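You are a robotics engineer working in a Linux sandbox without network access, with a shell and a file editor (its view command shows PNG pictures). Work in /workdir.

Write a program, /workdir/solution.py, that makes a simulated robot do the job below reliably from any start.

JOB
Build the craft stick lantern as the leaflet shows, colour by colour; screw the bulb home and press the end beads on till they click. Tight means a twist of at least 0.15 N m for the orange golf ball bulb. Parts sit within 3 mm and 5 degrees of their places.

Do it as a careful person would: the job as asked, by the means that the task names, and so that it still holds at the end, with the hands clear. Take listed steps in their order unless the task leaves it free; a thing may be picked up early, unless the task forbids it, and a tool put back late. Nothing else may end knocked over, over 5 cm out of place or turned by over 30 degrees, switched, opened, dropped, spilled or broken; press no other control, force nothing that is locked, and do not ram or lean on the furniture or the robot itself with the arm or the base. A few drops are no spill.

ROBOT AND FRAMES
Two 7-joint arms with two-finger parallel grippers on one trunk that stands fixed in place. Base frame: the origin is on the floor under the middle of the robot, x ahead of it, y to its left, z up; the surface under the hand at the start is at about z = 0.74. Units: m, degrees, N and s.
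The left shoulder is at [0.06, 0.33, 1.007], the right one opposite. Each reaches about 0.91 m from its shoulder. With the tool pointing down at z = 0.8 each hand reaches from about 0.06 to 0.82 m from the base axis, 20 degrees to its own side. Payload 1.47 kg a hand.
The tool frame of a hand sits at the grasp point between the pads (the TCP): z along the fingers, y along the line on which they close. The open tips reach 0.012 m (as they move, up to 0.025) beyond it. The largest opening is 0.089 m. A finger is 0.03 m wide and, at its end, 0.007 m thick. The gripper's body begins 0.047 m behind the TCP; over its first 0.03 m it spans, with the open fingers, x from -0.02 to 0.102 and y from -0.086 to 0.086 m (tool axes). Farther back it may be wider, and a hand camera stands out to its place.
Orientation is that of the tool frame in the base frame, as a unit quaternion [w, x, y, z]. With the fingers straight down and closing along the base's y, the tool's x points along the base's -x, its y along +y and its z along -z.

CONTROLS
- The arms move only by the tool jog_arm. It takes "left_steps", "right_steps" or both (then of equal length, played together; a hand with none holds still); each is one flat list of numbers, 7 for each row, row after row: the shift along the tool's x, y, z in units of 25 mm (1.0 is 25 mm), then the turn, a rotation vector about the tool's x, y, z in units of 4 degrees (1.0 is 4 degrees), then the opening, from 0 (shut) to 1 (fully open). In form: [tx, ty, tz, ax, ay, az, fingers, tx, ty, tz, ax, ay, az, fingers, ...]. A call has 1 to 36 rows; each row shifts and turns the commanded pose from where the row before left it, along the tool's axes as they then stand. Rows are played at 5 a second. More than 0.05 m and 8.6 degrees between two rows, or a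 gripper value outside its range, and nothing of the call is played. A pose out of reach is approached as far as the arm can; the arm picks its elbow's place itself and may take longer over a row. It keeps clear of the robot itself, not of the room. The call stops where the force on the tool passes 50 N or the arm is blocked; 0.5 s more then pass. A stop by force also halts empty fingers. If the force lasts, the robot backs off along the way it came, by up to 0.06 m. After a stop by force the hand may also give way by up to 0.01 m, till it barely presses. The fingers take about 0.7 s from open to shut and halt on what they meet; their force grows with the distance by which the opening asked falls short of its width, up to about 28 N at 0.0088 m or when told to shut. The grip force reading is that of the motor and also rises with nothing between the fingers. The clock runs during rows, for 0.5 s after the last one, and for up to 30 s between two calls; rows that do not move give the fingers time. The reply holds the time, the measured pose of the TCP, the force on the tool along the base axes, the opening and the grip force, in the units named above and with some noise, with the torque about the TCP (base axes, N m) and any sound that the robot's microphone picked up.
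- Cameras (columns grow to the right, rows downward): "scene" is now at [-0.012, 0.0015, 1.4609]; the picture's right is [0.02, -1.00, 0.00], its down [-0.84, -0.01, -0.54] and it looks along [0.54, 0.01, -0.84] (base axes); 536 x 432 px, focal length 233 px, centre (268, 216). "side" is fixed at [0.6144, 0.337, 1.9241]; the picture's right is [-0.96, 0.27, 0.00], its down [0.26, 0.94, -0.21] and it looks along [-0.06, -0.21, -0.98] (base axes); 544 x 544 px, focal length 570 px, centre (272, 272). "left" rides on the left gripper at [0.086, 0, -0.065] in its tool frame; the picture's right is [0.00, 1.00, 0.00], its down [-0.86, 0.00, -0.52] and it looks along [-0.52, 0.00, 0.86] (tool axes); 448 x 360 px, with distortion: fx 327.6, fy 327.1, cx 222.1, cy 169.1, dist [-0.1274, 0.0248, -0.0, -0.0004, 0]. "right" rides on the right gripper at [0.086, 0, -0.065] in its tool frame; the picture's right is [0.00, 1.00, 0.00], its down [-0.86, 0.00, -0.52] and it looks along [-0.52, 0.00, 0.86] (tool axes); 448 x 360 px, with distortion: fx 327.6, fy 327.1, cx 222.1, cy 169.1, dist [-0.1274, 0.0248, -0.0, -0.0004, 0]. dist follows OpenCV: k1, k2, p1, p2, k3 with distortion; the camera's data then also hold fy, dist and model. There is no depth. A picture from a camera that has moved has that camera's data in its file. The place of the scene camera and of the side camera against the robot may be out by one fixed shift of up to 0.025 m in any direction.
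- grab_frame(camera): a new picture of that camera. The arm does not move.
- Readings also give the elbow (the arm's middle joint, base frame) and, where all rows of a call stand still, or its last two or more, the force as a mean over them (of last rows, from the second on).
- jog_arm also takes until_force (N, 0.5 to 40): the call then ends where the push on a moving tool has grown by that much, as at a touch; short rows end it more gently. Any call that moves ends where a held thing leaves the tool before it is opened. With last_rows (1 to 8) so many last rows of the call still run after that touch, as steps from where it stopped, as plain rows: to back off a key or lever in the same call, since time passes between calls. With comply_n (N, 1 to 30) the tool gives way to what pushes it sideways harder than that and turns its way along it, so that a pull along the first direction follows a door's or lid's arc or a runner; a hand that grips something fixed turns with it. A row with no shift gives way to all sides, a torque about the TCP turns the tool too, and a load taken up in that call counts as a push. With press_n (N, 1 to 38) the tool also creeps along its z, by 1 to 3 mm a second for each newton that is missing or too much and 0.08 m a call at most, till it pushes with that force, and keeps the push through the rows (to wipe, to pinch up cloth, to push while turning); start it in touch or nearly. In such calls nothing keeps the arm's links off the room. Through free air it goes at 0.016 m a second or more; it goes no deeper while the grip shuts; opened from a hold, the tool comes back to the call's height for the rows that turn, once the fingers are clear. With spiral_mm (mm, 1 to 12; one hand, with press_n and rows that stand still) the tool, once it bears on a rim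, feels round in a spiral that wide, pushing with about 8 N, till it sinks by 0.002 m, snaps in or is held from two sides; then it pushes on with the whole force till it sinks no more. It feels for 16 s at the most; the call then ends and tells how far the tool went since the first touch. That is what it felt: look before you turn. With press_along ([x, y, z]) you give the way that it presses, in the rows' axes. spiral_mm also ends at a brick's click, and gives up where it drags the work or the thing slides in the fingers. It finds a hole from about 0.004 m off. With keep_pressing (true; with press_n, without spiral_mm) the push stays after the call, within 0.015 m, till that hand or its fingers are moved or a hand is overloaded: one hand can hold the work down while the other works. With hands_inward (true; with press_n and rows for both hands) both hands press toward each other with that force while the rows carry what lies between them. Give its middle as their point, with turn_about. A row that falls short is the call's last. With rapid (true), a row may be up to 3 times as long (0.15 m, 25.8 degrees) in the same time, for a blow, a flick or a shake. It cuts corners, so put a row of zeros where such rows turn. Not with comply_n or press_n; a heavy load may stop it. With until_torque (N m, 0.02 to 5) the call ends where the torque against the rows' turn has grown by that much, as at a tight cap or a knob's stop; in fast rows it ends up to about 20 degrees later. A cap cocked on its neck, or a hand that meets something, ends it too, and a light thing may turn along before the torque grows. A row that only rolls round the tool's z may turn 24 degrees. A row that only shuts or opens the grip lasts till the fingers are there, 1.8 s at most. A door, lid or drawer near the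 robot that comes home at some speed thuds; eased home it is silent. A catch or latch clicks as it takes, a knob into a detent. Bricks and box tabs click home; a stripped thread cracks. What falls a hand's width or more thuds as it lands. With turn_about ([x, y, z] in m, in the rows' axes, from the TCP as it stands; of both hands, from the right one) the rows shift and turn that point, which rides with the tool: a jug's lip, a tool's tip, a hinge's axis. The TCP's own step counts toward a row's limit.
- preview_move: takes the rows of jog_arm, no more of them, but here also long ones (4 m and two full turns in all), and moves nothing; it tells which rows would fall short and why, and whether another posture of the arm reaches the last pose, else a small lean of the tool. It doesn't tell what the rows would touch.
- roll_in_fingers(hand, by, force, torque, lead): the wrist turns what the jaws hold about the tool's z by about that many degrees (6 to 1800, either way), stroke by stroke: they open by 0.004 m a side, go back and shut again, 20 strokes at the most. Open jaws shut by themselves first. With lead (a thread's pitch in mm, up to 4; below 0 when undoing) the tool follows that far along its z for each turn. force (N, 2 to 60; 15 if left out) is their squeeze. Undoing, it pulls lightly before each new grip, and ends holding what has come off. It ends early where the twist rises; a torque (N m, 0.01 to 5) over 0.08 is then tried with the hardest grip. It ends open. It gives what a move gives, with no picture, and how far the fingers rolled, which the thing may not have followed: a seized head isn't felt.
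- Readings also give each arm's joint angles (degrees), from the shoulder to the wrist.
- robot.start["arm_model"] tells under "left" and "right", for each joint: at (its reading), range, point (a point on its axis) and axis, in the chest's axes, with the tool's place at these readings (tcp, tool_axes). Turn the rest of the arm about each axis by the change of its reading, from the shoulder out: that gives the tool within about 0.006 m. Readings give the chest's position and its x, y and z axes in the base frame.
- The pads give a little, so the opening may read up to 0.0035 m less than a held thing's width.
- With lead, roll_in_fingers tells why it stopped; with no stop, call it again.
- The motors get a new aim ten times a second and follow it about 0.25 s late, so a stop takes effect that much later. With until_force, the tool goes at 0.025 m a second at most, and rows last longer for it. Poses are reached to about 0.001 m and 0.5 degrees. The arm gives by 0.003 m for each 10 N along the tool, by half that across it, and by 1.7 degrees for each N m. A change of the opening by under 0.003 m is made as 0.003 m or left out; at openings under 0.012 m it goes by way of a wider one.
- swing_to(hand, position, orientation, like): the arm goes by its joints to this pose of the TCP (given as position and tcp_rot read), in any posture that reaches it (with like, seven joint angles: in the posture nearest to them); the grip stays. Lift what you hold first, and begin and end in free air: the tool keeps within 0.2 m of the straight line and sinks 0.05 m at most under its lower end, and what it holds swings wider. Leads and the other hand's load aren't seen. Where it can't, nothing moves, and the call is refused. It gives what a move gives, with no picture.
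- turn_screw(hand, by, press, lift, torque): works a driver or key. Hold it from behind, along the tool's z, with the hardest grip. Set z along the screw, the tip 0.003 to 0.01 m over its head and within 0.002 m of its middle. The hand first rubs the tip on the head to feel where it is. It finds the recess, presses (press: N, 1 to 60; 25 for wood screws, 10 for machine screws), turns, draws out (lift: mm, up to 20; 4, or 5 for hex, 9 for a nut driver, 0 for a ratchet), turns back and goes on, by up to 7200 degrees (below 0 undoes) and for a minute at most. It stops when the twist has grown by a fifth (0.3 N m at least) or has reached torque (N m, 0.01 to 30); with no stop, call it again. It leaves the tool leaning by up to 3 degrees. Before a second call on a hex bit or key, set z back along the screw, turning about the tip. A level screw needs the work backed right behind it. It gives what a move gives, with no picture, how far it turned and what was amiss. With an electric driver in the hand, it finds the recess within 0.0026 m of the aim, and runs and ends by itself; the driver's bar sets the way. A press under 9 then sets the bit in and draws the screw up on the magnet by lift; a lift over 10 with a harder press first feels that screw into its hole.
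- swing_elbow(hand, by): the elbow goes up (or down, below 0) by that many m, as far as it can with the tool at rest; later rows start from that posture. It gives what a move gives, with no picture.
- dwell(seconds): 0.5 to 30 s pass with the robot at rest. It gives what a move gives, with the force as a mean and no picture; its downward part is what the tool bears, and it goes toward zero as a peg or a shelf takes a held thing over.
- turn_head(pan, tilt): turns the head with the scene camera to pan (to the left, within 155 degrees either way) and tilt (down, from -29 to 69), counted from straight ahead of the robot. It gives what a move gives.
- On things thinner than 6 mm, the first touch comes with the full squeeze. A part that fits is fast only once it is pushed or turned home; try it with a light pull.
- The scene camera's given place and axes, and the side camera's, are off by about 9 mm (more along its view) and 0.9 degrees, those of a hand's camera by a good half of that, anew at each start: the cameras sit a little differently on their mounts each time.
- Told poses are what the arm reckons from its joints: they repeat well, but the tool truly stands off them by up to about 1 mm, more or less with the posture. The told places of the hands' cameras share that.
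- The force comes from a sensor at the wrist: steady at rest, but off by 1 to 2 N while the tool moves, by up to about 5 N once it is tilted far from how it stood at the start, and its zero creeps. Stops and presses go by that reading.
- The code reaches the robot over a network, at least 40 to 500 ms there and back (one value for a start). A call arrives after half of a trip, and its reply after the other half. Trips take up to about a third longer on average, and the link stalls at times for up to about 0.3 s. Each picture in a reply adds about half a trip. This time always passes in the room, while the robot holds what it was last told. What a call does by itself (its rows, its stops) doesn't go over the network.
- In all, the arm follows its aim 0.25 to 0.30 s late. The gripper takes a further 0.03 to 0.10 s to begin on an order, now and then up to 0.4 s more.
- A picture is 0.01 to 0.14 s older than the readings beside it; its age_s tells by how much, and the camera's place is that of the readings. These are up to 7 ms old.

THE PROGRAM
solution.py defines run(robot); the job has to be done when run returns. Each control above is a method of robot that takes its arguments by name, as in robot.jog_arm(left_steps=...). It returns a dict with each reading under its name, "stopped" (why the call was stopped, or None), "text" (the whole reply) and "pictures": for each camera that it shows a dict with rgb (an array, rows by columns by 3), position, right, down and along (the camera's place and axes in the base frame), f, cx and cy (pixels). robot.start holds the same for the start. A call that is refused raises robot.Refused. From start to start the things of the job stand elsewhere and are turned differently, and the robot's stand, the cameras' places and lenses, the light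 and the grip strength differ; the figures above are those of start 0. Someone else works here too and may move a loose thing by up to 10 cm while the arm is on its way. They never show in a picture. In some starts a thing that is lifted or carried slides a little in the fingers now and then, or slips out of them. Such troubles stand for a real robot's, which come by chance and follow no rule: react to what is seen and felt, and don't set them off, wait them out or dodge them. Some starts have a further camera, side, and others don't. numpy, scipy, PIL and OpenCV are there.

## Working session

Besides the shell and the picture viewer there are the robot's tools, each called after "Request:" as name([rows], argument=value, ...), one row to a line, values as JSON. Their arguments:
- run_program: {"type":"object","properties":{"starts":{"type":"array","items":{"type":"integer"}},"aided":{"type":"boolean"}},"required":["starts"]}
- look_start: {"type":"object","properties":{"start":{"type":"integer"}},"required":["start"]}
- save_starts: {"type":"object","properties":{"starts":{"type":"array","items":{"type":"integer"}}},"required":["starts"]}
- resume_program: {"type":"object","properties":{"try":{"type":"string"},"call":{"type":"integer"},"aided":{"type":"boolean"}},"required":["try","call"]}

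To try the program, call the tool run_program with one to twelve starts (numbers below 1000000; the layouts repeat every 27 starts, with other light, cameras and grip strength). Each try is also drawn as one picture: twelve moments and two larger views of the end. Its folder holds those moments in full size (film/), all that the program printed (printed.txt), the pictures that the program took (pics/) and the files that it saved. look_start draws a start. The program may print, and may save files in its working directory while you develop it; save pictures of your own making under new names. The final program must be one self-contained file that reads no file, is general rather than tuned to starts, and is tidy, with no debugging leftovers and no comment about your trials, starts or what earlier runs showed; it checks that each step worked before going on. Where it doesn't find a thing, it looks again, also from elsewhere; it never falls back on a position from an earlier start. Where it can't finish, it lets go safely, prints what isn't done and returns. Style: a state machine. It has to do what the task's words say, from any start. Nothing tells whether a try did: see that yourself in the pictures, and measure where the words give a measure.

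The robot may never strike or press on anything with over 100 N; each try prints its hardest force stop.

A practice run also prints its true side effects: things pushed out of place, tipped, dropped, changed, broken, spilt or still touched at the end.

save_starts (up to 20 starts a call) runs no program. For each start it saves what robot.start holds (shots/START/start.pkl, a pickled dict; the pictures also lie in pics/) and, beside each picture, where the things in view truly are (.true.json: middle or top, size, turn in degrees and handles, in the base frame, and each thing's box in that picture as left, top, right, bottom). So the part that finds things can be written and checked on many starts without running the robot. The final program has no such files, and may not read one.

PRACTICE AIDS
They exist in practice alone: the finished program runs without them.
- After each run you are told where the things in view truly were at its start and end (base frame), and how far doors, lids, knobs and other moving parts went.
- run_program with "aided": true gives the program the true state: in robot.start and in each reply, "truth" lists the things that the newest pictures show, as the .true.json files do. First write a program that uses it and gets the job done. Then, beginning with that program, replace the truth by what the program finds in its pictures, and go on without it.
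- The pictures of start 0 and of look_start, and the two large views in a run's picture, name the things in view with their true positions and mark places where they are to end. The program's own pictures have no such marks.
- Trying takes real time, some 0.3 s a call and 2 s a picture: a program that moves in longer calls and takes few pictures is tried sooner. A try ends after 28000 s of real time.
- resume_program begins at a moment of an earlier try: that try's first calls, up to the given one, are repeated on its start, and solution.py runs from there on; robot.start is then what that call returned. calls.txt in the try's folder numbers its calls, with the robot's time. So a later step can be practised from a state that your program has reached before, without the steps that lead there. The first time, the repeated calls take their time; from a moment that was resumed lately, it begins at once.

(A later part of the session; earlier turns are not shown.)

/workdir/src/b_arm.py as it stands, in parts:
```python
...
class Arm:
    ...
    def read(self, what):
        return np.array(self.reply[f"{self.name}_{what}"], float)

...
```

```bash
cd /workdir; cat src/a_geom.py src/e_find.py; cat src/*.py > /tmp/final.py; python -m pyflakes /tmp/final.py; awk 'length>120{print FILENAME": "FNR}' src/*.py; wc /tmp/final.py; grep -n "open(\|pickle\|truth\|imwrite\|print(" /tmp/final.py
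```

```text
import re
from collections import namedtuple
from copy import copy
from functools import lru_cache
from itertools import product

import cv2
import numpy as np
from scipy import ndimage
from scipy.optimize import least_squares
from scipy.spatial import cKDTree
from scipy.spatial.transform import Rotation

# ---------------------------------------------------------------- poses (4 x 4 matrices, m and degrees)

UP = np.array([0.0, 0.0, 1.0])


def pose(p=(0, 0, 0), R=None):
    T = np.eye(4)
    T[:3, 3] = p
    if R is not None:
        T[:3, :3] = R
    return T


def shift(x=0.0, y=0.0, z=0.0):
    return pose((x, y, z))


def turn(axis, degrees):
    return pose(R=Rotation.from_euler(axis, degrees, degrees=True).as_matrix())


def twist(v):
    """The pose for a shift v[:3] and a rotation vector v[3:] (radians)."""
    return pose(v[:3], cv2.Rodrigues(np.asarray(v[3:], float))[0])


def inv(T):
    return pose(-T[:3, :3].T @ T[:3, 3], T[:3, :3].T)


def apply(T, points):
    return np.asarray(points) @ T[:3, :3].T + T[:3, 3]


def rotvec(T):
    return Rotation.from_matrix(T[:3, :3]).as_rotvec()


def apart(A, B):
    """Distance and angle between two poses."""
    return norm(A[:3, 3] - B[:3, 3]), np.degrees(norm(rotvec(inv(A) @ B)))


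def norm(v):
    return np.linalg.norm(v, axis=-1)


def unit(v):
    return v / np.maximum(norm(v), 1e-12)[..., None]


def heading(v):
    return np.degrees(np.arctan2(v[1], v[0]))


def wrap(degrees, period=360):
    return (degrees + period / 2) % period - period / 2


def frame_from(p, z, x):
    """The pose at p whose z axis is z and whose x axis is as near to x as can be."""
    z = unit(np.asarray(z, float))
    x = unit(x - z * np.dot(x, z))
    return pose(p, np.column_stack([x, np.cross(z, x), z]))


def hand_down(p, yaw, pitch=0.0, roll=0.0):
    """Fingers down with the camera on the side of heading yaw; pitch swings the fingers to that side."""
    return pose(p) @ turn("z", yaw) @ turn("x", 180) @ turn("y", pitch) @ turn("x", roll)


# ---------------------------------------------------------------- finding things in a picture

TABLE = 0.74           # rough height of the table; the pictures refine it
BOARD = 0.008          # thickness of the boards that most parts lie on
CELL = 0.002
CHANCE = np.random.default_rng(0)


class Plan:
    """A colour of a picture redrawn as a plan of the level z."""

    def __init__(self, shot, image, z):
        h, w = shot.size
        rim = shot.on_level([(0, 0), (w / 2, 0), (w, 0), (0, h), (w / 2, h), (w, h)], z)[:, :2]
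        self.low = np.maximum(rim.min(0), shot.eye[:2] - 0.45)
        high = np.maximum(np.minimum(rim.max(0), shot.eye[:2] + 0.45), self.low + 0.05)
        x, y = np.meshgrid(np.arange(self.low[0], high[0], CELL), np.arange(self.low[1], high[1], CELL))
        self.points = np.stack([x, y, np.full_like(x, z)], -1)
        pixels = shot.project(self.points)
        self.seen = (shot.inside(pixels) & (sample(shot.hidden.astype(np.float32), pixels) < 0.5)).astype(np.float32)
        self.value = sample(image.astype(np.float32), pixels) * self.seen

    def matches(self, distance, radius, yaws, least, count, seen=0.6, apart_by=0.012):
        """Where a shape stands out from its surroundings: (point, yaw); distance(x, y) is below 0 within it."""
        n = int(radius / CELL) + 5
        x, y = np.meshgrid(*[np.arange(-n, n + 1) * CELL] * 2)
        best, best_yaw = np.zeros_like(self.value), np.zeros_like(self.value)
        for yaw in yaws if self.value.sum() > 10 else ():
            c, s = np.cos(np.radians(yaw)), np.sin(np.radians(yaw))
            d = distance(c * x + s * y, c * y - s * x)
            body, band = ((k / k.sum()).astype(np.float32) for k in (d < -0.001, (d > 0.002) & (d < 0.009)))
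            cover, both = (cv2.filter2D(image, -1, kernel, borderType=cv2.BORDER_CONSTANT)
                           for image, kernel in ((self.seen, body), (self.value, body - band)))
            score = np.where(cover > seen, both / np.sqrt(np.maximum(cover, seen)), 0)
            best_yaw[score > best] = yaw
            best = np.maximum(best, score)
        peaks = np.argwhere((best > least) & (best == ndimage.maximum_filter(best, 2 * int(apart_by / CELL) + 1)))
        peaks = sorted(map(tuple, peaks), key=lambda cell: -best[cell])[:count]
        return [(self.points[cell], float(best_yaw[cell])) for cell in peaks]


def stick_distance(x, y):
    return np.hypot(np.maximum(np.abs(x) - 0.065, 0), y) - 0.009


def round_blobs(shot, colour, radius, z):
    """The middles of patches of a colour that are about as wide as a ball of that radius at height z."""
    mask = ndimage.binary_fill_holes(shot.colours[colour] > 0.5)
    depth = cv2.GaussianBlur(cv2.distanceTransform(np.pad(mask, 1).astype(np.uint8), cv2.DIST_L2, 5), (0, 0), 1)
    labels, count = ndimage.label(mask)
    for row, column in ndimage.maximum_position(depth[1:-1, 1:-1], labels, range(1, count + 1)):
        distance = shot.rays(shot.on_level((column, row), z))[1]
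        size = (depth[row + 1, column + 1] + 0.8) * distance / shot.focal[0]
        area = np.sum(labels == labels[row, column]) * (distance / shot.focal[0]) ** 2
        if 0.65 * radius < size < 1.4 * radius and area < 8 * radius ** 2 and not shot.hidden[row, column]:
            yield shot.on_level((column, row), z)


def plate_spots(shot, table):
    """Rough poses of the bare base, by its brown plate."""
    def distance(x, y):
        return np.maximum(np.abs(x), np.abs(y)) - 0.08

    plan = Plan(shot, shot.colours["brown"], table + PLATE_TOP)
    return [pose(point - UP * PLATE_TOP) @ turn("z", yaw)
            for point, yaw in plan.matches(distance, 0.115, range(0, 90, 4), 0.3, 2, seen=0.65)]


def solve_mount(sightings):
    """How the camera sits on its mount, from the holes of slats seen from several sides: (shot, pose) pairs."""
    ends = np.array([(-PITCH, 0, LAYER), (PITCH, 0, LAYER)])
    slats, seen = [], []
    for shot, T in sightings:
        holes = apply(T, ends)
        pixels = shot.project(holes)
        if T[2, 2] < 0.9 or not shot.shows(holes, 8).all():
            continue
        same = [k for k, slat in enumerate(slats) if norm((slat - holes).mean(0)[:2]) < 0.02]
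        if not same:
            slats.append(holes)
        k = same[0] if same else len(slats) - 1
        seen.append((shot, k, pixels if np.dot(slats[k][1] - slats[k][0], T[:3, 0]) > 0 else pixels[::-1]))
    if len(seen) - len(slats) < 4:
        return None
    shots = list(dict.fromkeys(shot for shot, _, _ in seen))

    def unknowns(x):
        """The mount's error, how far each posture of the arm stands off its reading, and the holes' errors."""
        return x[:6], x[6:6 + 3 * len(shots)].reshape(-1, 3), x[6 + 3 * len(shots):].reshape(-1, 2, 3)

    def residuals(x, levels=None):
        mount, offs, errors = unknowns(x)
        points = slats + errors
        cameras = {shot: pose(off) @ shot.tool @ MOUNT @ twist(mount) for shot, off in zip(shots, offs)}
        misses = [(shot.project(points[k], cameras[shot]) - pixels).ravel() for shot, k, pixels in seen]
        lengths = (norm(points[:, 0] - points[:, 1]) - 2 * PITCH) / 0.0005
        heights = [] if levels is None else (points[..., 2] - levels).ravel() / 0.001
        priors = [mount[:3] / 0.04, mount[3:] / 0.04, offs.ravel() / 0.004, errors.ravel() / 0.2]
        return np.concatenate(misses + [lengths, heights] + priors)

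    x = least_squares(residuals, np.zeros(6 + 3 * len(shots) + 6 * len(slats)), x_scale=1e-3, loss="soft_l1").x
    tops = (slats + unknowns(x)[2])[..., 2]
    levels = TABLE + LAYER + BOARD * (tops > np.median(tops) - BOARD / 2)
    for loss in ("soft_l1", "cauchy"):
        x = least_squares(residuals, x, x_scale=1e-3, loss=loss, f_scale=0.3, args=(levels,)).x
    return twist(x[:6]) if np.median(np.abs(residuals(x)[:4 * len(seen)])) < 0.5 else None


def triangulate(shots, pixels):
    """Where the rays of two pictures come closest, and by how much they miss."""
    a, b = (shot.direction(p) for shot, p in zip(shots, pixels))
    across = np.cross(a, b)
    between = shots[1].eye - shots[0].eye
    depth = np.sum(np.cross(between, b) * across, 1) / np.maximum(np.sum(across ** 2, 1), 1e-9)
    return shots[0].eye + a * depth[:, None], np.abs(unit(across) @ between)


def find_leaflet(shots, table):
    """The standing leaflet from two pictures side by side: the pose of its foot's middle, its width and its top."""
    greys = [cv2.cvtColor(shot.rgb.astype(np.uint8), cv2.COLOR_RGB2GRAY) for shot in shots]
    sift = cv2.SIFT_create(contrastThreshold=0.02)
    (first, a), (second, b) = (sift.detectAndCompute(grey, (~shot.hidden).astype(np.uint8))
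                               for grey, shot in zip(greys, shots))
    if min(len(first), len(second)) < 30:
        return None
    pairs = [best for best, other in cv2.BFMatcher().knnMatch(a, b, 2) if best.distance < 0.8 * other.distance]
    if len(pairs) < 30:
        return None
    points, miss = triangulate(shots, ([first[m.queryIdx].pt for m in pairs], [second[m.trainIdx].pt for m in pairs]))
    points = points[(miss < 0.003) & (points[:, 2] > table + 0.015) & (norm(points - shots[0].eye) < 0.9)]
    if len(points) < 30:
        return None
    trios = points[CHANCE.integers(len(points), size=(300, 3))]
    normals = unit(np.cross(trios[:, 1] - trios[:, 0], trios[:, 2] - trios[:, 0]))
    near = np.abs(np.sum((points - trios[:, :1]) * normals[:, None], 2)) < 0.004
    points = points[near[np.argmax(near.sum(1) * (np.abs(normals[:, 2]) < 0.8) * (norm(normals) > 0.5))]]
    if len(points) < 30:
        return None
    middle = points.mean(0)
    normal = np.linalg.svd(points - middle, full_matrices=False)[2][2]
    normal *= np.sign(np.dot(normal, shots[0].eye - middle))
    sheet = frame_from(middle, normal, np.cross(UP, normal))
    sheet = sheet @ shift(y=(table - middle[2]) / sheet[2, 1])
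    (left, _, _), (right, top, _) = np.percentile(apply(inv(sheet), points), (0.5, 99.5), axis=0)
    return sheet @ shift(x=(left + right) / 2), right - left + 0.03, top + 0.015
  2375  13953 115880 /tmp/final.py
1806:                print(f"{state.__name__}: {trouble}")
1931:        print(f"No {self.kind.name} is to be found.")
2365:            print(f"Not done: {len(places)} x {kind.name}.")
2371:            print("The lantern is built.")
python3.13: No module named pyflakes
```

```bash
cd /workdir; cat > dev/lint.py <<'E'
import ast,re,collections,builtins,glob
src=''.join(open(f).read() for f in sorted(glob.glob('/workdir/src/*.py')))
tree=ast.parse(src)
words=collections.Counter()
for n in ast.walk(tree):
    if isinstance(n,ast.Name) and isinstance(n.ctx,ast.Load): words[n.id]+=1
    if isinstance(n,ast.Attribute) and isinstance(n.ctx,ast.Load): words[n.attr]+=1
    if isinstance(n,ast.Constant) and isinstance(n.value,str): words[n.value]+=1
for n in ast.walk(tree):
    if isinstance(n,(ast.FunctionDef,ast.ClassDef)) and not words[n.name] and not n.name.startswith('__'): print('unused def',n.name)
    if isinstance(n,ast.Name) and isinstance(n.ctx,ast.Store) and not words[n.id] and n.id!='_': print('unused name',n.id,n.lineno)
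    if isinstance(n,ast.Attribute) and isinstance(n.ctx,ast.Store) and not words[n.attr]: print('unused attr',n.attr,n.lineno)
    if isinstance(n,(ast.Import,ast.ImportFrom)):
        for a in n.names:
            if not words[a.asname or a.name]: print('unused import',a.name)
    if isinstance(n,ast.FunctionDef):
        loads={m.id for m in ast.walk(n) if isinstance(m,ast.Name) and isinstance(m.ctx,ast.Load)}
        for m in ast.walk(n):
            if isinstance(m,ast.Name) and isinstance(m.ctx,ast.Store) and m.id not in loads and m.id!='_': print('unused local',n.name,m.id)
        for a in n.args.args:
            if a.arg not in loads and a.arg!='self': print('unused arg',n.name,a.arg)
defined={n.id for n in ast.walk(tree) if isinstance(n,ast.Name) and isinstance(n.ctx,ast.Store)}|{n.name for n in ast.walk(tree) if isinstance(n,(ast.FunctionDef,ast.ClassDef))}|{n.arg for n in ast.walk(tree) if isinstance(n,ast.arg)}|{a.asname or a.name for n in ast.walk(tree) if isinstance(n,(ast.Import,ast.ImportFrom)) for a in n.names}|{n.name for n in ast.walk(tree) if isinstance(n,ast.ExceptHandler)}
for n in ast.walk(tree):
    if isinstance(n,ast.Name) and n.id not in defined and not hasattr(builtins,n.id): print('undefined',n.id)
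E
python dev/lint.py; grep -n '"coloured"\|"brown"\|"rim"\|"china"' src/*.py | head
```

```text
unused local survey_side table
src/c_models.py:84:    pieces = [Piece(corners((*square, (0.002, PLATE_TOP - 0.001))), "rim", 0.1),
src/c_models.py:85:              Piece(corners((*square, (PLATE_TOP - 0.001, PLATE_TOP - 0.001))), "brown", 0.3),
src/c_models.py:86:              Piece(lathe([(0.030, PLATE_TOP), (0.030, 0.046), (0.026, 0.050)]), "china", 0.3),
src/d_vision.py:149:        "brown": near(20, 8, 6) * ramp(strength, 0.25, 0.38) * ramp(value, 0.8, 0.65) * lit,
src/d_vision.py:153:        "coloured": ramp(strength, 0.25, 0.35) * lit,
src/e_find.py:66:    plan = Plan(shot, shot.colours["brown"], table + PLATE_TOP)
src/g_world.py:168:                                             colours["coloured"] * (1 - colours["board"]))):
```

```bash
cd /workdir && ls && wc -l src/*.py && grep -n "table = self.world.table" src/j_job.py && python dev/lint.py
```

```text
bak
dev
pics
runs
shots
solution.py
src
start0
    82 src/a_geom.py
   221 src/b_arm.py
   133 src/c_models.py
   230 src/d_vision.py
   147 src/e_find.py
   281 src/f_kinds.py
   230 src/g_world.py
   321 src/h_plan.py
   109 src/i_crew.py
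   621 src/j_job.py
  2375 total
107:        table = self.world.table
unused local survey_side table
```

```bash
cd /workdir && cat src/j_job.py
```

```text
# ---------------------------------------------------------------- the job

LAYERS = ("green", "yellow", "red", "green", "yellow", "red")
BULB_SET_IN, BULB_HOME = 0.0625, 0.056    # the height of its tip over the base's foot
THREAD_LEAD = 3.6
TIGHT = 0.15
HARDEST_PUSH = 43
SIDEWAYS_GIVE = 0.0003    # m for each newton
CRAMPED = 60           # a route that costs more is not worth a try
TRIES = 24             # for each part


def leaflet_steps():
    """(kind, places in the base's axes), in the leaflet's order."""
    steps = [(BULB, [shift(z=BULB_SET_IN)])]
    for k, colour in enumerate(LAYERS):
        across = turn("z", 0 if k % 2 else 90)
        steps.append((SLATS[colour], [across @ shift(0, y, PLATE_TOP + k * LAYER) for y in (-PITCH, PITCH)]))
    top = PLATE_TOP + len(LAYERS) * LAYER
    return steps + [(FRAME, [shift(z=top)]), (BEAD, [shift(x, y, top + 0.017) for x, y in CORNERS])]


def view_pose(target, distance, yaw, pitch):
    """The pose of a hand whose camera looks at the target from that distance."""
    T = hand_down((0, 0, 0), yaw, pitch)
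    return pose(np.array(target) - apply(T @ MOUNT, (0, 0, distance))) @ T


class Job:
    """A state machine: each state is a method that does its work and returns the next state."""

    def __init__(self, robot):
        self.world = World()
        self.crew = Crew(robot, self.world)
        self.steps = leaflet_steps()
        self.shots = []           # the pictures that the present state relies on
        self.routes = self.part = self.arm = self.choice = None
        self.place = None         # where a part is being mounted, in the base's axes
        self.in_the_way = False   # whether the part is only to be laid aside
        self.tries = 0
        self.failed = []          # grasps that came to nothing

    def run(self):
        state = self.survey
        while state:
            self.crew.whim = 2 * min(self.tries, 5)
            try:
                state = state()
            except Trouble as trouble:
                print(f"{state.__name__}: {trouble}")
                self.tries += 1
                state = None if state == self.stop else self.recover
            if self.tries > TRIES and state:
                state = self.stop

    @property
    def kind(self):
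        return self.steps[0][0]

    # ------------------------------------------------------------ getting to know the table

    def survey(self):
        """Finds the base, the leaflet and the parts, and how each hand's camera sits."""
        world, crew = self.world, self.crew
        for arm in sorted(crew.arms, key=lambda arm: arm.side * arm.aim[1, 3]):
            crew.park(arm)
        overview = self.sight_base()
        x, y = world.base[:2, 3]
        shots = self.survey_side(crew.right)
        overview.remount(crew.right.mount_error)
        for back, apart_by in ((0.5, 0.03), (0.56, 0.04), (0.46, 0.02)):
            targets = [(0.9, y - 0.28 + side * apart_by, world.table + 0.11) for side in (1, -1)]
            pair = [crew.look_from(crew.right, view_pose(target, back, 0, 70)) for target in targets]
            world.leaflet = find_leaflet(pair, world.table)
            if world.leaflet:
                break
        centre = np.array([x, y, world.table + 0.1])
        close = [crew.look_at(centre, 0.27)]
        close.append(crew.look_at(centre, 0.27, close))
        rough = world.find_base(close[0])
        fit = rough and Fit(close, base_model(), rough.pose, (0.004, 0.004, 0.01, 0.1, 0.1, 2))
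        if not fit or fit.share("post") < 0.5:
            raise Trouble("the base does not show from close by")
        world.base, world.table = fit.pose, fit.pose[2, 3]
        shots += [overview, crew.look_from(crew.right, view_pose((0.79, y + 0.03, world.table), 0.42, 25, 42))]
        for shot in shots + close + self.survey_side(crew.left):
            world.observe(shot)
        world.surveyed = True
        self.orient_lantern()
        return self.choose

    def sight_base(self):
        for x, y in ((0.53, 0), (0.53, -0.2), (0.53, 0.2), (0.7, 0), (0.4, 0)):
            shot = self.crew.look_from(self.crew.right, view_pose((x, y, self.world.table), 0.47, 25, 28))
            guesses = plate_spots(shot, self.world.table)
            fits = [Fit([shot], base_model(), T, (0.01, 0.01, 0.01, 1, 1, 4), (10, 7, 5, 3, 2)) for T in guesses]
            for fit in fits:
                if fit.support > 0.5 and fit.seen > 150:
                    self.world.base = fit.pose
                    return shot
        raise Trouble("the base is nowhere to be seen")

    def survey_side(self, arm):
        """Pictures of the slats on one side from several directions; they also calibrate that hand's camera."""
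        table = self.world.table
        target = self.world.base[:3, 3] + (0.08, 0.3 * arm.side, 0.01)
        views = [(0, -0.12, 0.42, 0, 31), (-0.02, 0, 0.46, 0, 31), (0, 0.12, 0.42, 0, 31), (0.06, 0, 0.34, 0, 45),
                 (0, 0, 0.3, 90, 0), (0, 0, 0.3, -90, 0), (0, 0, 0.32, -45, 15), (0, 0, 0.32, 45, 15),
                 (-0.05, 0, 0.3, 0, 5)]
        shots = []
        for ahead, outward, distance, yaw, pitch in views:
            tool = view_pose(target + (ahead, outward * arm.side, 0), distance, yaw, pitch)
            if np.isfinite(arm.kin.solve([tool])[1][0]):
                shots.append(self.crew.look_from(arm, tool))
                if len(shots) >= 6 and self.calibrate(arm, shots) and self.calibrate(arm, shots):
                    return shots
        raise Trouble(f"too few slats show to calibrate the {arm.name} camera")

    def calibrate(self, arm, shots):
        """Improves what is known of the camera's mount; False if the pictures don't tell enough."""
        error = solve_mount([(shot, fit.pose) for shot, kind in product(shots, SLATS.values())
                             for fit in kind.find(shot, self.world.table) if fit.share("hole") > 0.6])
        if error is None:
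            return False
        arm.mount_error = error
        for shot in shots:
            shot.remount(error)
        return True

    def orient_lantern(self):
        """The base looks the same from four sides: take the one from which the frame goes on best."""
        def cost(base):
            routes = Routes(self.world, self.crew.arms, *self.steps[-2], base)
            frames = [part for part in self.world.parts if part.kind is FRAME]
            return routes.pick(frames[0]).cost if frames else 0

        self.world.base = min((self.world.base, self.world.base @ turn("z", 90)), key=cost)

    # ------------------------------------------------------------ fetching a part

    def plan(self):
        self.routes = self.routes or Routes(self.world, self.crew.arms, *self.steps[0])
        self.routes.terrain = Terrain(self.world)
        return self.routes

    def choose(self):
        """Takes on the handiest part for the present step."""
        if not self.steps:
            return self.stop
        self.in_the_way = False
        parts = [part for part in self.world.parts if part.kind is self.kind]
        if not parts:
            return self.search
        routes = self.plan()
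        self.part = min(parts, key=lambda part: routes.pick(part, self.failed).cost) if parts[1:] else parts[0]
        return self.inspect

    def search(self):
        """Looks over the table, from where the part was last known outward, and then again from elsewhere."""
        world = self.world
        spots = [np.array([x, world.base[1, 3] + y, world.table])
                 for x in (0.36, 0.58, 0.8) for y in (-0.5, -0.25, 0, 0.25, 0.45)]
        last = np.append(self.part.middle[:2], world.table) if self.part else world.base[:3, 3]
        spots = [last] + sorted(spots, key=lambda spot: norm(spot - last))
        seen = [[] for _ in spots]
        for n, (distance, (spot, earlier)) in enumerate(product((0.36, 0.3, 0.3), zip(spots, seen))):
            try:
                earlier.append(self.crew.look_at(spot, distance, earlier))
            except OutOfReach:
                continue
            world.observe(earlier[-1])
            loose = sum(part.kind is self.kind for part in world.parts)
            if loose and (n > 2 or world.accounts_for(self.kind)):
                return self.choose
        print(f"No {self.kind.name} is to be found.")
        return self.stop

    def inspect(self):
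        """Close looks from several sides tell just how the part lies."""
        world, part, self.shots = self.world, self.part, []
        while len(self.shots) < (3 if part.kind.round or part.pose[2, 2] < 0.9 else 2):
            try:
                shot = self.crew.look_at(part.middle, 0.19 + 0.4 * part.kind.size, self.shots)
            except OutOfReach:
                world.forget(part)
                self.tries += 3
                raise
            world.observe(shot)
            if part not in world.parts:
                return self.make_out
            self.shots.append(shot.without(world.lantern_in_place()))
        fit = part.identify(self.shots, world.table)
        if not part.kind.believes(fit) or not part.kind.round and abs(fit.pose[2, 2]) < 0.9:
            return self.make_out
        part.pose = fit.pose
        for other in world.next_to(part):
            fit = other.kind.fit(self.shots, other.pose)
            other.pose = fit.pose if other.kind.believes(fit) else other.pose
        return self.clear_away if self.in_the_way else self.pick

    def make_out(self):
        """Looks from four sides at where a part was lost or lies oddly; it may have fallen on the lantern."""
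        world, lost, self.shots = self.world, self.part, []
        self.tries += 1
        world.parts = [part for part in world.parts if norm(part.middle - lost.middle) > 0.015]
        near = world.near_lantern(lost, 0.03)
        spot = np.append(lost.middle[:2], world.table + (0.09 if near else 0.02))
        for _ in range(4):
            self.shots.append(self.crew.look_at(spot, 0.32, self.shots))
        stray = world.find_stray(self.shots, lost)
        self.part = stray or lost
        if stray and not world.near_lantern(stray, 0):
            world.parts.append(stray)
        for shot in self.shots:
            world.observe(shot.without(self.part.pieces(), 9))
        if stray in world.parts:
            return self.clear_away if self.in_the_way else self.pick
        for place in self.steps[0][1] if near else ():
            seat = world.fit_mounted(self.shots, self.kind, place)
            if seat is not None and (stray is None or apart(world.base @ seat, stray.pose)[0] < 0.006):
                self.place = place
                return self.check
        if stray and self.any_grasp(stray).cost < CRAMPED:
            return self.clear_away
        return self.choose if world.accounts_for(self.kind) else self.search

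    def confirm(self, arm):
        """Makes sure that the part lies where it did; the new picture then adds to its pose."""
        part, kind = self.part, self.part.kind
        shot = self.crew.look(arm).without(self.world.loose_pieces(but=part))
        fit = kind.fit([shot], part.pose)
        moved = apply(fit.pose, kind.anchor) - part.middle
        sideways = norm(np.cross(moved, unit(part.middle - shot.eye)))
        if max(fit.share(kind.colour, 1), fit.support) < 0.4 or fit.share("hole", 1) < 0.3 or sideways > 0.004:
            raise Trouble(f"the {kind.name} is not where it was")
        self.shots.append(shot)
        part.pose = kind.fit(self.shots, part.pose).pose

    def pick(self):
        """Takes the part so that it can go on its way to its place."""
        choice = self.plan().pick(self.part, self.failed)
        if choice.cost + 15 * len(self.failed) > CRAMPED:
            return self.make_room
        self.take(choice)
        self.crew.look_in_hand(self.arm)
        return self.route

    def make_room(self):
        """The part lies in a tight spot: it, or one next to it, has to go elsewhere."""
        self.tries += 1
        self.in_the_way = True
        if self.any_grasp(self.part).cost + 8 * len(self.failed) < CRAMPED:
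            return self.clear_away
        for part in self.world.next_to(self.part):
            if self.any_grasp(part).cost < CRAMPED:
                self.part = part
                return self.inspect
        return self.drag

    def any_grasp(self, part):
        return Routes(self.world, self.crew.arms, part.kind, []).pick(part, self.failed)

    def clear_away(self):
        """Takes the part anyhow, to lay it aside."""
        choice = self.any_grasp(self.part)
        if choice.cost > CRAMPED:
            return self.drag
        self.take(choice)
        self.crew.come_clear(self.arm)
        self.failed = []
        return self.lay_aside

    def drag(self):
        """Shut fingers bear on a slat and draw it out from between its neighbours."""
        crew, world = self.crew, self.world
        self.tries += 1
        slats = [part for part in [self.part, *world.next_to(self.part)]
                 if isinstance(part.kind, Slat) and part.pose[2, 2] > 0.95]
        arm, (first, last) = dragging_poses(Terrain(world), crew.arms, slats)
        self.arm = arm
        arm.grip(0)
        crew.travel(arm, lifted(first, 0.03))
        if not arm.move(lifted(first, -0.005), step=0.004, until_force=3):
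            arm.move(last @ inv(first) @ arm.aim, step=0.004, press_n=5, press_along=arm.downward)
        crew.rise(arm)
        self.failed = []
        return self.choose

    def take(self, choice):
        crew, part, kind = self.crew, self.part, self.part.kind
        arm, planned, meant = choice.arm, part.middle, choice.tool @ inv(choice.grasp.tool)
        spare = choice.grasp.spare - (apply(meant, kind.anchor) - planned)[2]
        self.arm, arm.grasp = arm, choice.grasp
        crew.travel(arm, lifted(choice.tool, HOVER))
        arm.grip(choice.opening)
        self.confirm(arm)
        tool = pose(part.middle - planned) @ choice.tool
        self.failed.append(choice.tool)
        arm.go(lifted(tool, HOVER - 0.012))
        if not arm.move(tool, step=0.005, until_force=4):
            if apart(arm.aim, tool)[0] > spare + 0.0005:
                raise Trouble(f"the fingers meet something beside the {kind.name}")
            arm.go(lifted(arm.aim, 0.0015))
        self.confirm(arm)
        crew.close_on(arm, Part(kind, min(kind.twins(part.pose, 3), key=lambda T: apart(T, meant)[1])))
        self.failed.pop()
        self.world.forget(part)
        crew.rise(arm)

    def route(self):
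        """Decides what the hand does with the part that it holds."""
        arm, routes = self.arm, self.plan()
        grasp = arm.grasp._replace(tool=inv(arm.held.pose))
        self.choice = routes.onward(arm, grasp, routes.mount(arm, grasp))
        return getattr(self, self.choice.state) if np.isfinite(self.choice.cost) else self.lay_aside

    def set_down(self):
        """Puts the part down in a way from which it can be taken better."""
        crew, arm, choice = self.crew, self.arm, self.choice
        crew.travel(arm, lifted(choice.tool, HOVER - 0.01))
        arm.move(choice.tool, step=0.004, until_force=3)
        self.part = Part(arm.held.kind, choice.goal)
        self.world.parts.append(self.part)
        crew.let_go(arm, choice.opening)
        arm.go(arm.aim @ shift(z=-0.012), step=0.006)
        crew.rise(arm)
        self.tries += 1
        return self.inspect

    def lay_aside(self):
        """Puts down what a hand holds, however it hangs there."""
        crew, arm, world = self.crew, self.arm, self.world
        terrain, kind = Terrain(world), arm.held.kind
        spots = terrain.benches(min(kind.size / 2 + 0.03, 0.09), world.base[:3, 3], [arm.kin.shoulder] * 2)
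        spots = spots or [np.append(self.part.middle[:2], world.table)]
        fingers, hull = hand_points(round(arm.grasp.width, 3))[0], apply(arm.held.pose, kind.hull)
        tools, cost = [], []
        for spot, yaw, pitch in product(spots, range(0, 360, 30), range(-10, 41, 10)):
            T = hand_down((0, 0, 0), yaw, pitch)
            middle, lowest = apply(T, arm.held.middle), apply(T, fingers)[:, 2].min()
            tools.append(pose(spot - (*middle[:2], lowest - 0.002)) @ T)
            cost.append(100 * (middle[2] - apply(T, hull)[:, 2].min()))
        tools, cost, rise = np.array(tools), np.array(cost), 0.03 + kind.size / 2
        cost += crowding(terrain, tools, arm.grasp.width + 0.02)[0]
        cost = strain(terrain, arm, cost, tools, lifted(tools, rise))
        tool = cheapest([cost], [arm], tools)[1]
        crew.travel(arm, lifted(tool, rise))
        arm.move(tool, step=0.005, until_force=3)
        self.part = arm.held.moved(arm.tool)
        crew.let_go(arm, arm.grasp.width + 0.02)
        crew.rise(arm)
        self.tries += 1
        return self.search

    def hand_over(self):
        """The other hand takes the slat from its top, to stand it on its feet."""
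        crew, giver, choice = self.crew, self.arm, self.choice
        taker, kind = choice.arm, giver.held.kind
        in_part = inv(choice.goal) @ choice.tool
        crew.travel(giver, choice.goal @ inv(giver.held.pose))
        crew.look_in_hand(giver)
        slat, shots = giver.tool @ giver.held.pose, []
        taker.grip(choice.opening)
        crew.travel(taker, slat @ in_part @ shift(z=-DRAW_BACK), alone=False)
        for back in (0.06, 0.03):
            taker.go(slat @ in_part @ shift(z=-back), step=0.015)
            shots.append(crew.look(taker))
            fit = Fit(shots, kind.model, slat, kind.slack, (14, 9, 5, 3, 2))
            if fit.share(kind.colour) < 0.45:
                raise Trouble(f"the {taker.name} hand does not see the {kind.name}")
            slat = fit.pose
        taker.go(slat @ in_part, step=0.004, until_force=4)
        taker.grasp = choice.grasp._replace(exact=False)
        crew.close_on(taker, Part(kind, slat))
        self.arm = taker
        crew.let_go(giver, giver.grasp.width + 0.014)
        giver.go(giver.aim @ shift(z=-DRAW_BACK), step=0.015)
        crew.park(giver)
        crew.look_in_hand(taker)
        return self.route

    # ------------------------------------------------------------ building

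    def mount(self):
        """Brings the held part over its place, measures both, and feels it down."""
        crew, world, arm, goal = self.crew, self.world, self.arm, self.choice.goal
        kind = arm.held.kind
        entry = kind.mouth - goal[2, 3]

        def tool(height):
            return lifted(world.base @ goal @ inv(arm.held.pose), height)

        lowest = max(0, (self.choice.tool - tool(0))[2, 3])
        middle = pose(world.base[:3, :3] @ (goal[:3, 3] * (-1, -1, 0))) @ tool(entry + 0.025)
        middle = lifted(middle, max(0, Terrain(world).sunk(apply(middle, crew.cloud(arm)), 0.025) + 0.02))
        shots = []
        for stop in [middle] * bool(np.isfinite(arm.kin.solve([middle])[1][0])) + [None]:
            crew.travel(arm, tool(entry + 0.014) if stop is None else stop)
            shots.append(crew.look_in_hand(arm))
            fit = world.fit_base(shots)
            if fit is None:
                return self.find_lantern
            world.base = fit.pose
        self.place = goal
        arm.go(tool(entry + 0.005), step=0.005, rest=1)
        self.feel_down(arm, entry - lowest)
        crew.let_go(arm, self.choice.opening)
        crew.rise(arm, max(HOVER, entry - lowest + 0.03))
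        return self.check

    def feel_down(self, arm, deepest):
        """Lowers the held part to a depth beyond the mouth of its place; if it catches there, feels round for it."""
        kind = arm.held.kind
        started = min(kind.engage, 0.012)

        def lower(depth, step):
            distance = depth - self.depth()
            return distance < 0.001 or arm.move(lifted(arm.aim, -distance), step=step, until_force=kind.push)

        lower(started + 0.002, 0.002)
        self.crew.look_in_hand(arm)
        if self.depth() < started - 0.002:
            arm.move(rest=3, press_n=5, spiral_mm=3, press_along=arm.downward)
            self.crew.look_in_hand(arm)
        if self.depth() > started - 0.002:
            lower(deepest, 0.005)
        if not min(kind.engage - 0.003, 0.01) < self.depth() < self.depth(self.place) + 0.005:
            raise Trouble(f"the {kind.name} did not go on")

    def depth(self, T=None):
        """How far the held part (or one at T in the base's axes) is beyond the mouth of its place, at the least."""
        T = inv(self.world.base) @ self.arm.tool @ self.arm.held.pose if T is None else T
        return self.kind.mouth - apply(T, self.kind.joints)[:, 2].max()

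    def find_lantern(self):
        """The lantern is not where it was: looks for it from high up."""
        world, shots = self.world, []
        self.tries += 1
        for _ in range(4):
            shots.append(self.crew.look_at(world.base[:3, 3] + 0.08 * UP, 0.4, shots))
            fit = world.find_base(shots[-1])
            if fit:
                world.base, self.routes = fit.pose, None
                world.observe(shots[-1])
                return self.route if self.arm.held else self.check
        raise Trouble("the lantern is nowhere to be seen")

    def check(self):
        """Looks whether the part sits in its place."""
        world, kind, shots = self.world, self.kind, [self.crew.look(self.arm)]
        for _ in range(3):
            fit = world.fit_base([shot.without(Part(kind, world.base @ self.place).pieces()) for shot in shots])
            if fit:
                world.base = fit.pose
                seat = world.fit_mounted(shots, kind, self.place)
                if seat is not None and (len(shots) > 1 or seat[2, 3] - self.place[2, 3] < 0.002):
                    break
            shots.append(self.crew.look_at(apply(world.base, self.place[:3, 3]), 0.26, shots))
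        else:
            if fit is None:
                return self.find_lantern
            self.part, self.place = Part(kind, world.base @ self.place), None
            raise Trouble(f"the {kind.name} is not in its place")
        self.part = Part(kind, world.base @ seat)
        if kind is BULB:
            return self.screw
        if kind is BEAD:
            return self.press_bead
        return self.done if seat[2, 3] - self.place[2, 3] < 0.0025 and seat[2, 2] > 0.999 else self.push_down

    def push_down(self):
        """A slat or the frame hangs on its posts: shut fingers push on it, nearer to its higher end."""
        top = self.kind.hull[:, 2].max() + 0.001
        aside = np.clip(self.part.pose[2, 0], -0.03, 0.03)
        spots = apply(self.world.base @ self.place, np.linspace((aside, 0, top), (0, 0, top), 4))
        arm, tool = press_pose(Terrain(self.world), self.crew.arms, spots, 0)
        self.arm = arm
        arm.grip(0)
        self.crew.travel(arm, lifted(tool, self.depth(self.place) + 0.02))
        arm.move(tool, step=0.004, until_force=10)
        self.crew.rise(arm, self.depth(self.place) + 0.03)
        arm.grip(0.07)
        self.tries += 2
        return self.check

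    def screw(self):
        """Turns the bulb in until it is tight, and tries the twist once more."""
        crew, world = self.crew, self.world
        height = (self.part.middle - world.base[:3, 3])[2]
        arm, tool = screwing_pose(Terrain(world), crew.arms, apply(world.base, (0, 0, height)))
        self.arm = arm
        arm.grip(0.062)
        crew.travel(arm, lifted(tool, HOVER))
        fit = world.fit_base([crew.look(arm).without(self.part.pieces())])
        if fit is None:
            return self.find_lantern
        tool, world.base = pose(fit.pose[:3, 3] - world.base[:3, 3]) @ tool, fit.pose
        arm.go(lifted(tool, HOVER - 0.01))
        arm.go(tool, step=0.005, until_force=4)
        for _ in range(3):
            reply = arm.call("roll_in_fingers", hand=arm.name, by=1080, lead=THREAD_LEAD, torque=TIGHT + 0.05)
            arm.aim, arm.opening = arm.tool, arm.gap
            if "rose" in reply["text"] or arm.gap < 0.03:
                break
        twist = self.try_twist(arm)
        arm.grip(0.062)
        crew.rise(arm)
        self.place = shift(z=BULB_HOME)
        if twist < TIGHT + 0.02:
            raise Trouble(f"the bulb takes a twist of only {twist:.2f} N m")
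        return self.done

    def try_twist(self, arm):
        """The twist that the bulb takes when it is turned on by a few degrees."""
        arm.grip(0)
        arm.move(rest=2)
        before, twist = arm.read("wrist_torque")[2], 0
        for _ in range(6):
            arm.move(arm.aim @ turn("z", 1.5), rest=1)
            twist = abs(arm.read("wrist_torque")[2] - before)
            if twist > TIGHT + 0.04:
                break
        return twist

    def press_bead(self):
        """Presses on the bead with shut fingers, harder and harder until it clicks, and keeps the push straight."""
        crew, world = self.crew, self.world
        if self.arm.clicked:
            return self.done
        centres = apply(world.base @ self.place, [(0, 0, 0.0095)])
        arm, tool = press_pose(Terrain(world), crew.arms, centres, 0.0095)
        self.arm = arm
        arm.grip(0)
        crew.travel(arm, lifted(tool, 0.025))
        arm.clicked = False
        arm.move(rest=2)
        idle = arm.read("contact_force")
        arm.move(lifted(tool, -0.004), step=0.003, until_force=3)
        for _ in range(24):
            force = arm.read("contact_force") - idle
            if arm.clicked or force[2] > HARDEST_PUSH:
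                break
            arm.nudge((*(SIDEWAYS_GIVE * force[:2]), -0.002))
        arm.go(lifted(tool, 0.03), step=0.012)
        if not arm.clicked:
            self.tries += 3
            raise Trouble("the bead did not click")
        return self.done

    def done(self):
        kind, places = self.steps[0]
        self.world.built.append(Part(kind, self.place))
        places.pop(int(np.argmin([norm(T[:3, 3] - self.place[:3, 3]) for T in places])))
        if not places:
            self.steps.pop(0)
        self.routes = self.place = self.part = None
        self.tries, self.failed = 0, []
        for arm in self.crew.arms:
            arm.barred, arm.clicked = [], False
        return self.choose

    # ------------------------------------------------------------ when things go wrong, and the end

    def recover(self):
        """Draws the hands back, finds out what they still hold, and goes on from there."""
        crew, arm = self.crew, self.arm
        if not self.world.surveyed:
            self.tries += 3
            return self.survey
        out = [hand for hand in crew.arms if not hand.parked]
        for hand in out:
            hand.settle()
        if len(out) == 2:
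            idle = crew.other(arm)
            idle.move(idle.aim @ shift(z=-0.05), step=0.015)
            crew.park(idle)
        if arm is None or arm.parked:
            return self.take_stock
        if arm.held and crew.has_lost(arm):
            self.part = arm.held.moved(arm.tool)
            crew.let_go(arm, arm.grasp.width + 0.008)
        if arm.held:
            arm.barred.append(arm.aim)
        crew.come_clear(arm)
        if arm.held:
            was_going_on, self.place = self.place is not None, None
            try:
                crew.look_in_hand(arm)
            except Trouble:
                return self.lay_aside
            return self.lay_aside if was_going_on else self.route
        return self.take_stock

    def take_stock(self):
        """With empty hands: finds out whether a part is missing, and where to look for it first."""
        world, arm, part = self.world, self.arm, self.part
        if self.place is not None:
            return self.check
        if part and part not in world.parts and world.near_lantern(part, 0.07):
            return self.make_out
        if arm and not arm.parked:
            arm.grip(0.07)
            world.observe(self.crew.look(arm))
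        return self.choose if world.accounts_for(self.kind) else self.search

    def stop(self):
        """Empties the hands, takes them out of the way and tells what is left undone."""
        for kind, places in self.steps:
            print(f"Not done: {len(places)} x {kind.name}.")
        if self.arm and self.arm.held:
            self.lay_aside()
        for arm in self.crew.arms:
            self.crew.park(arm)
        if not self.steps:
            print("The lantern is built.")


def run(robot):
    Job(robot).run()
```

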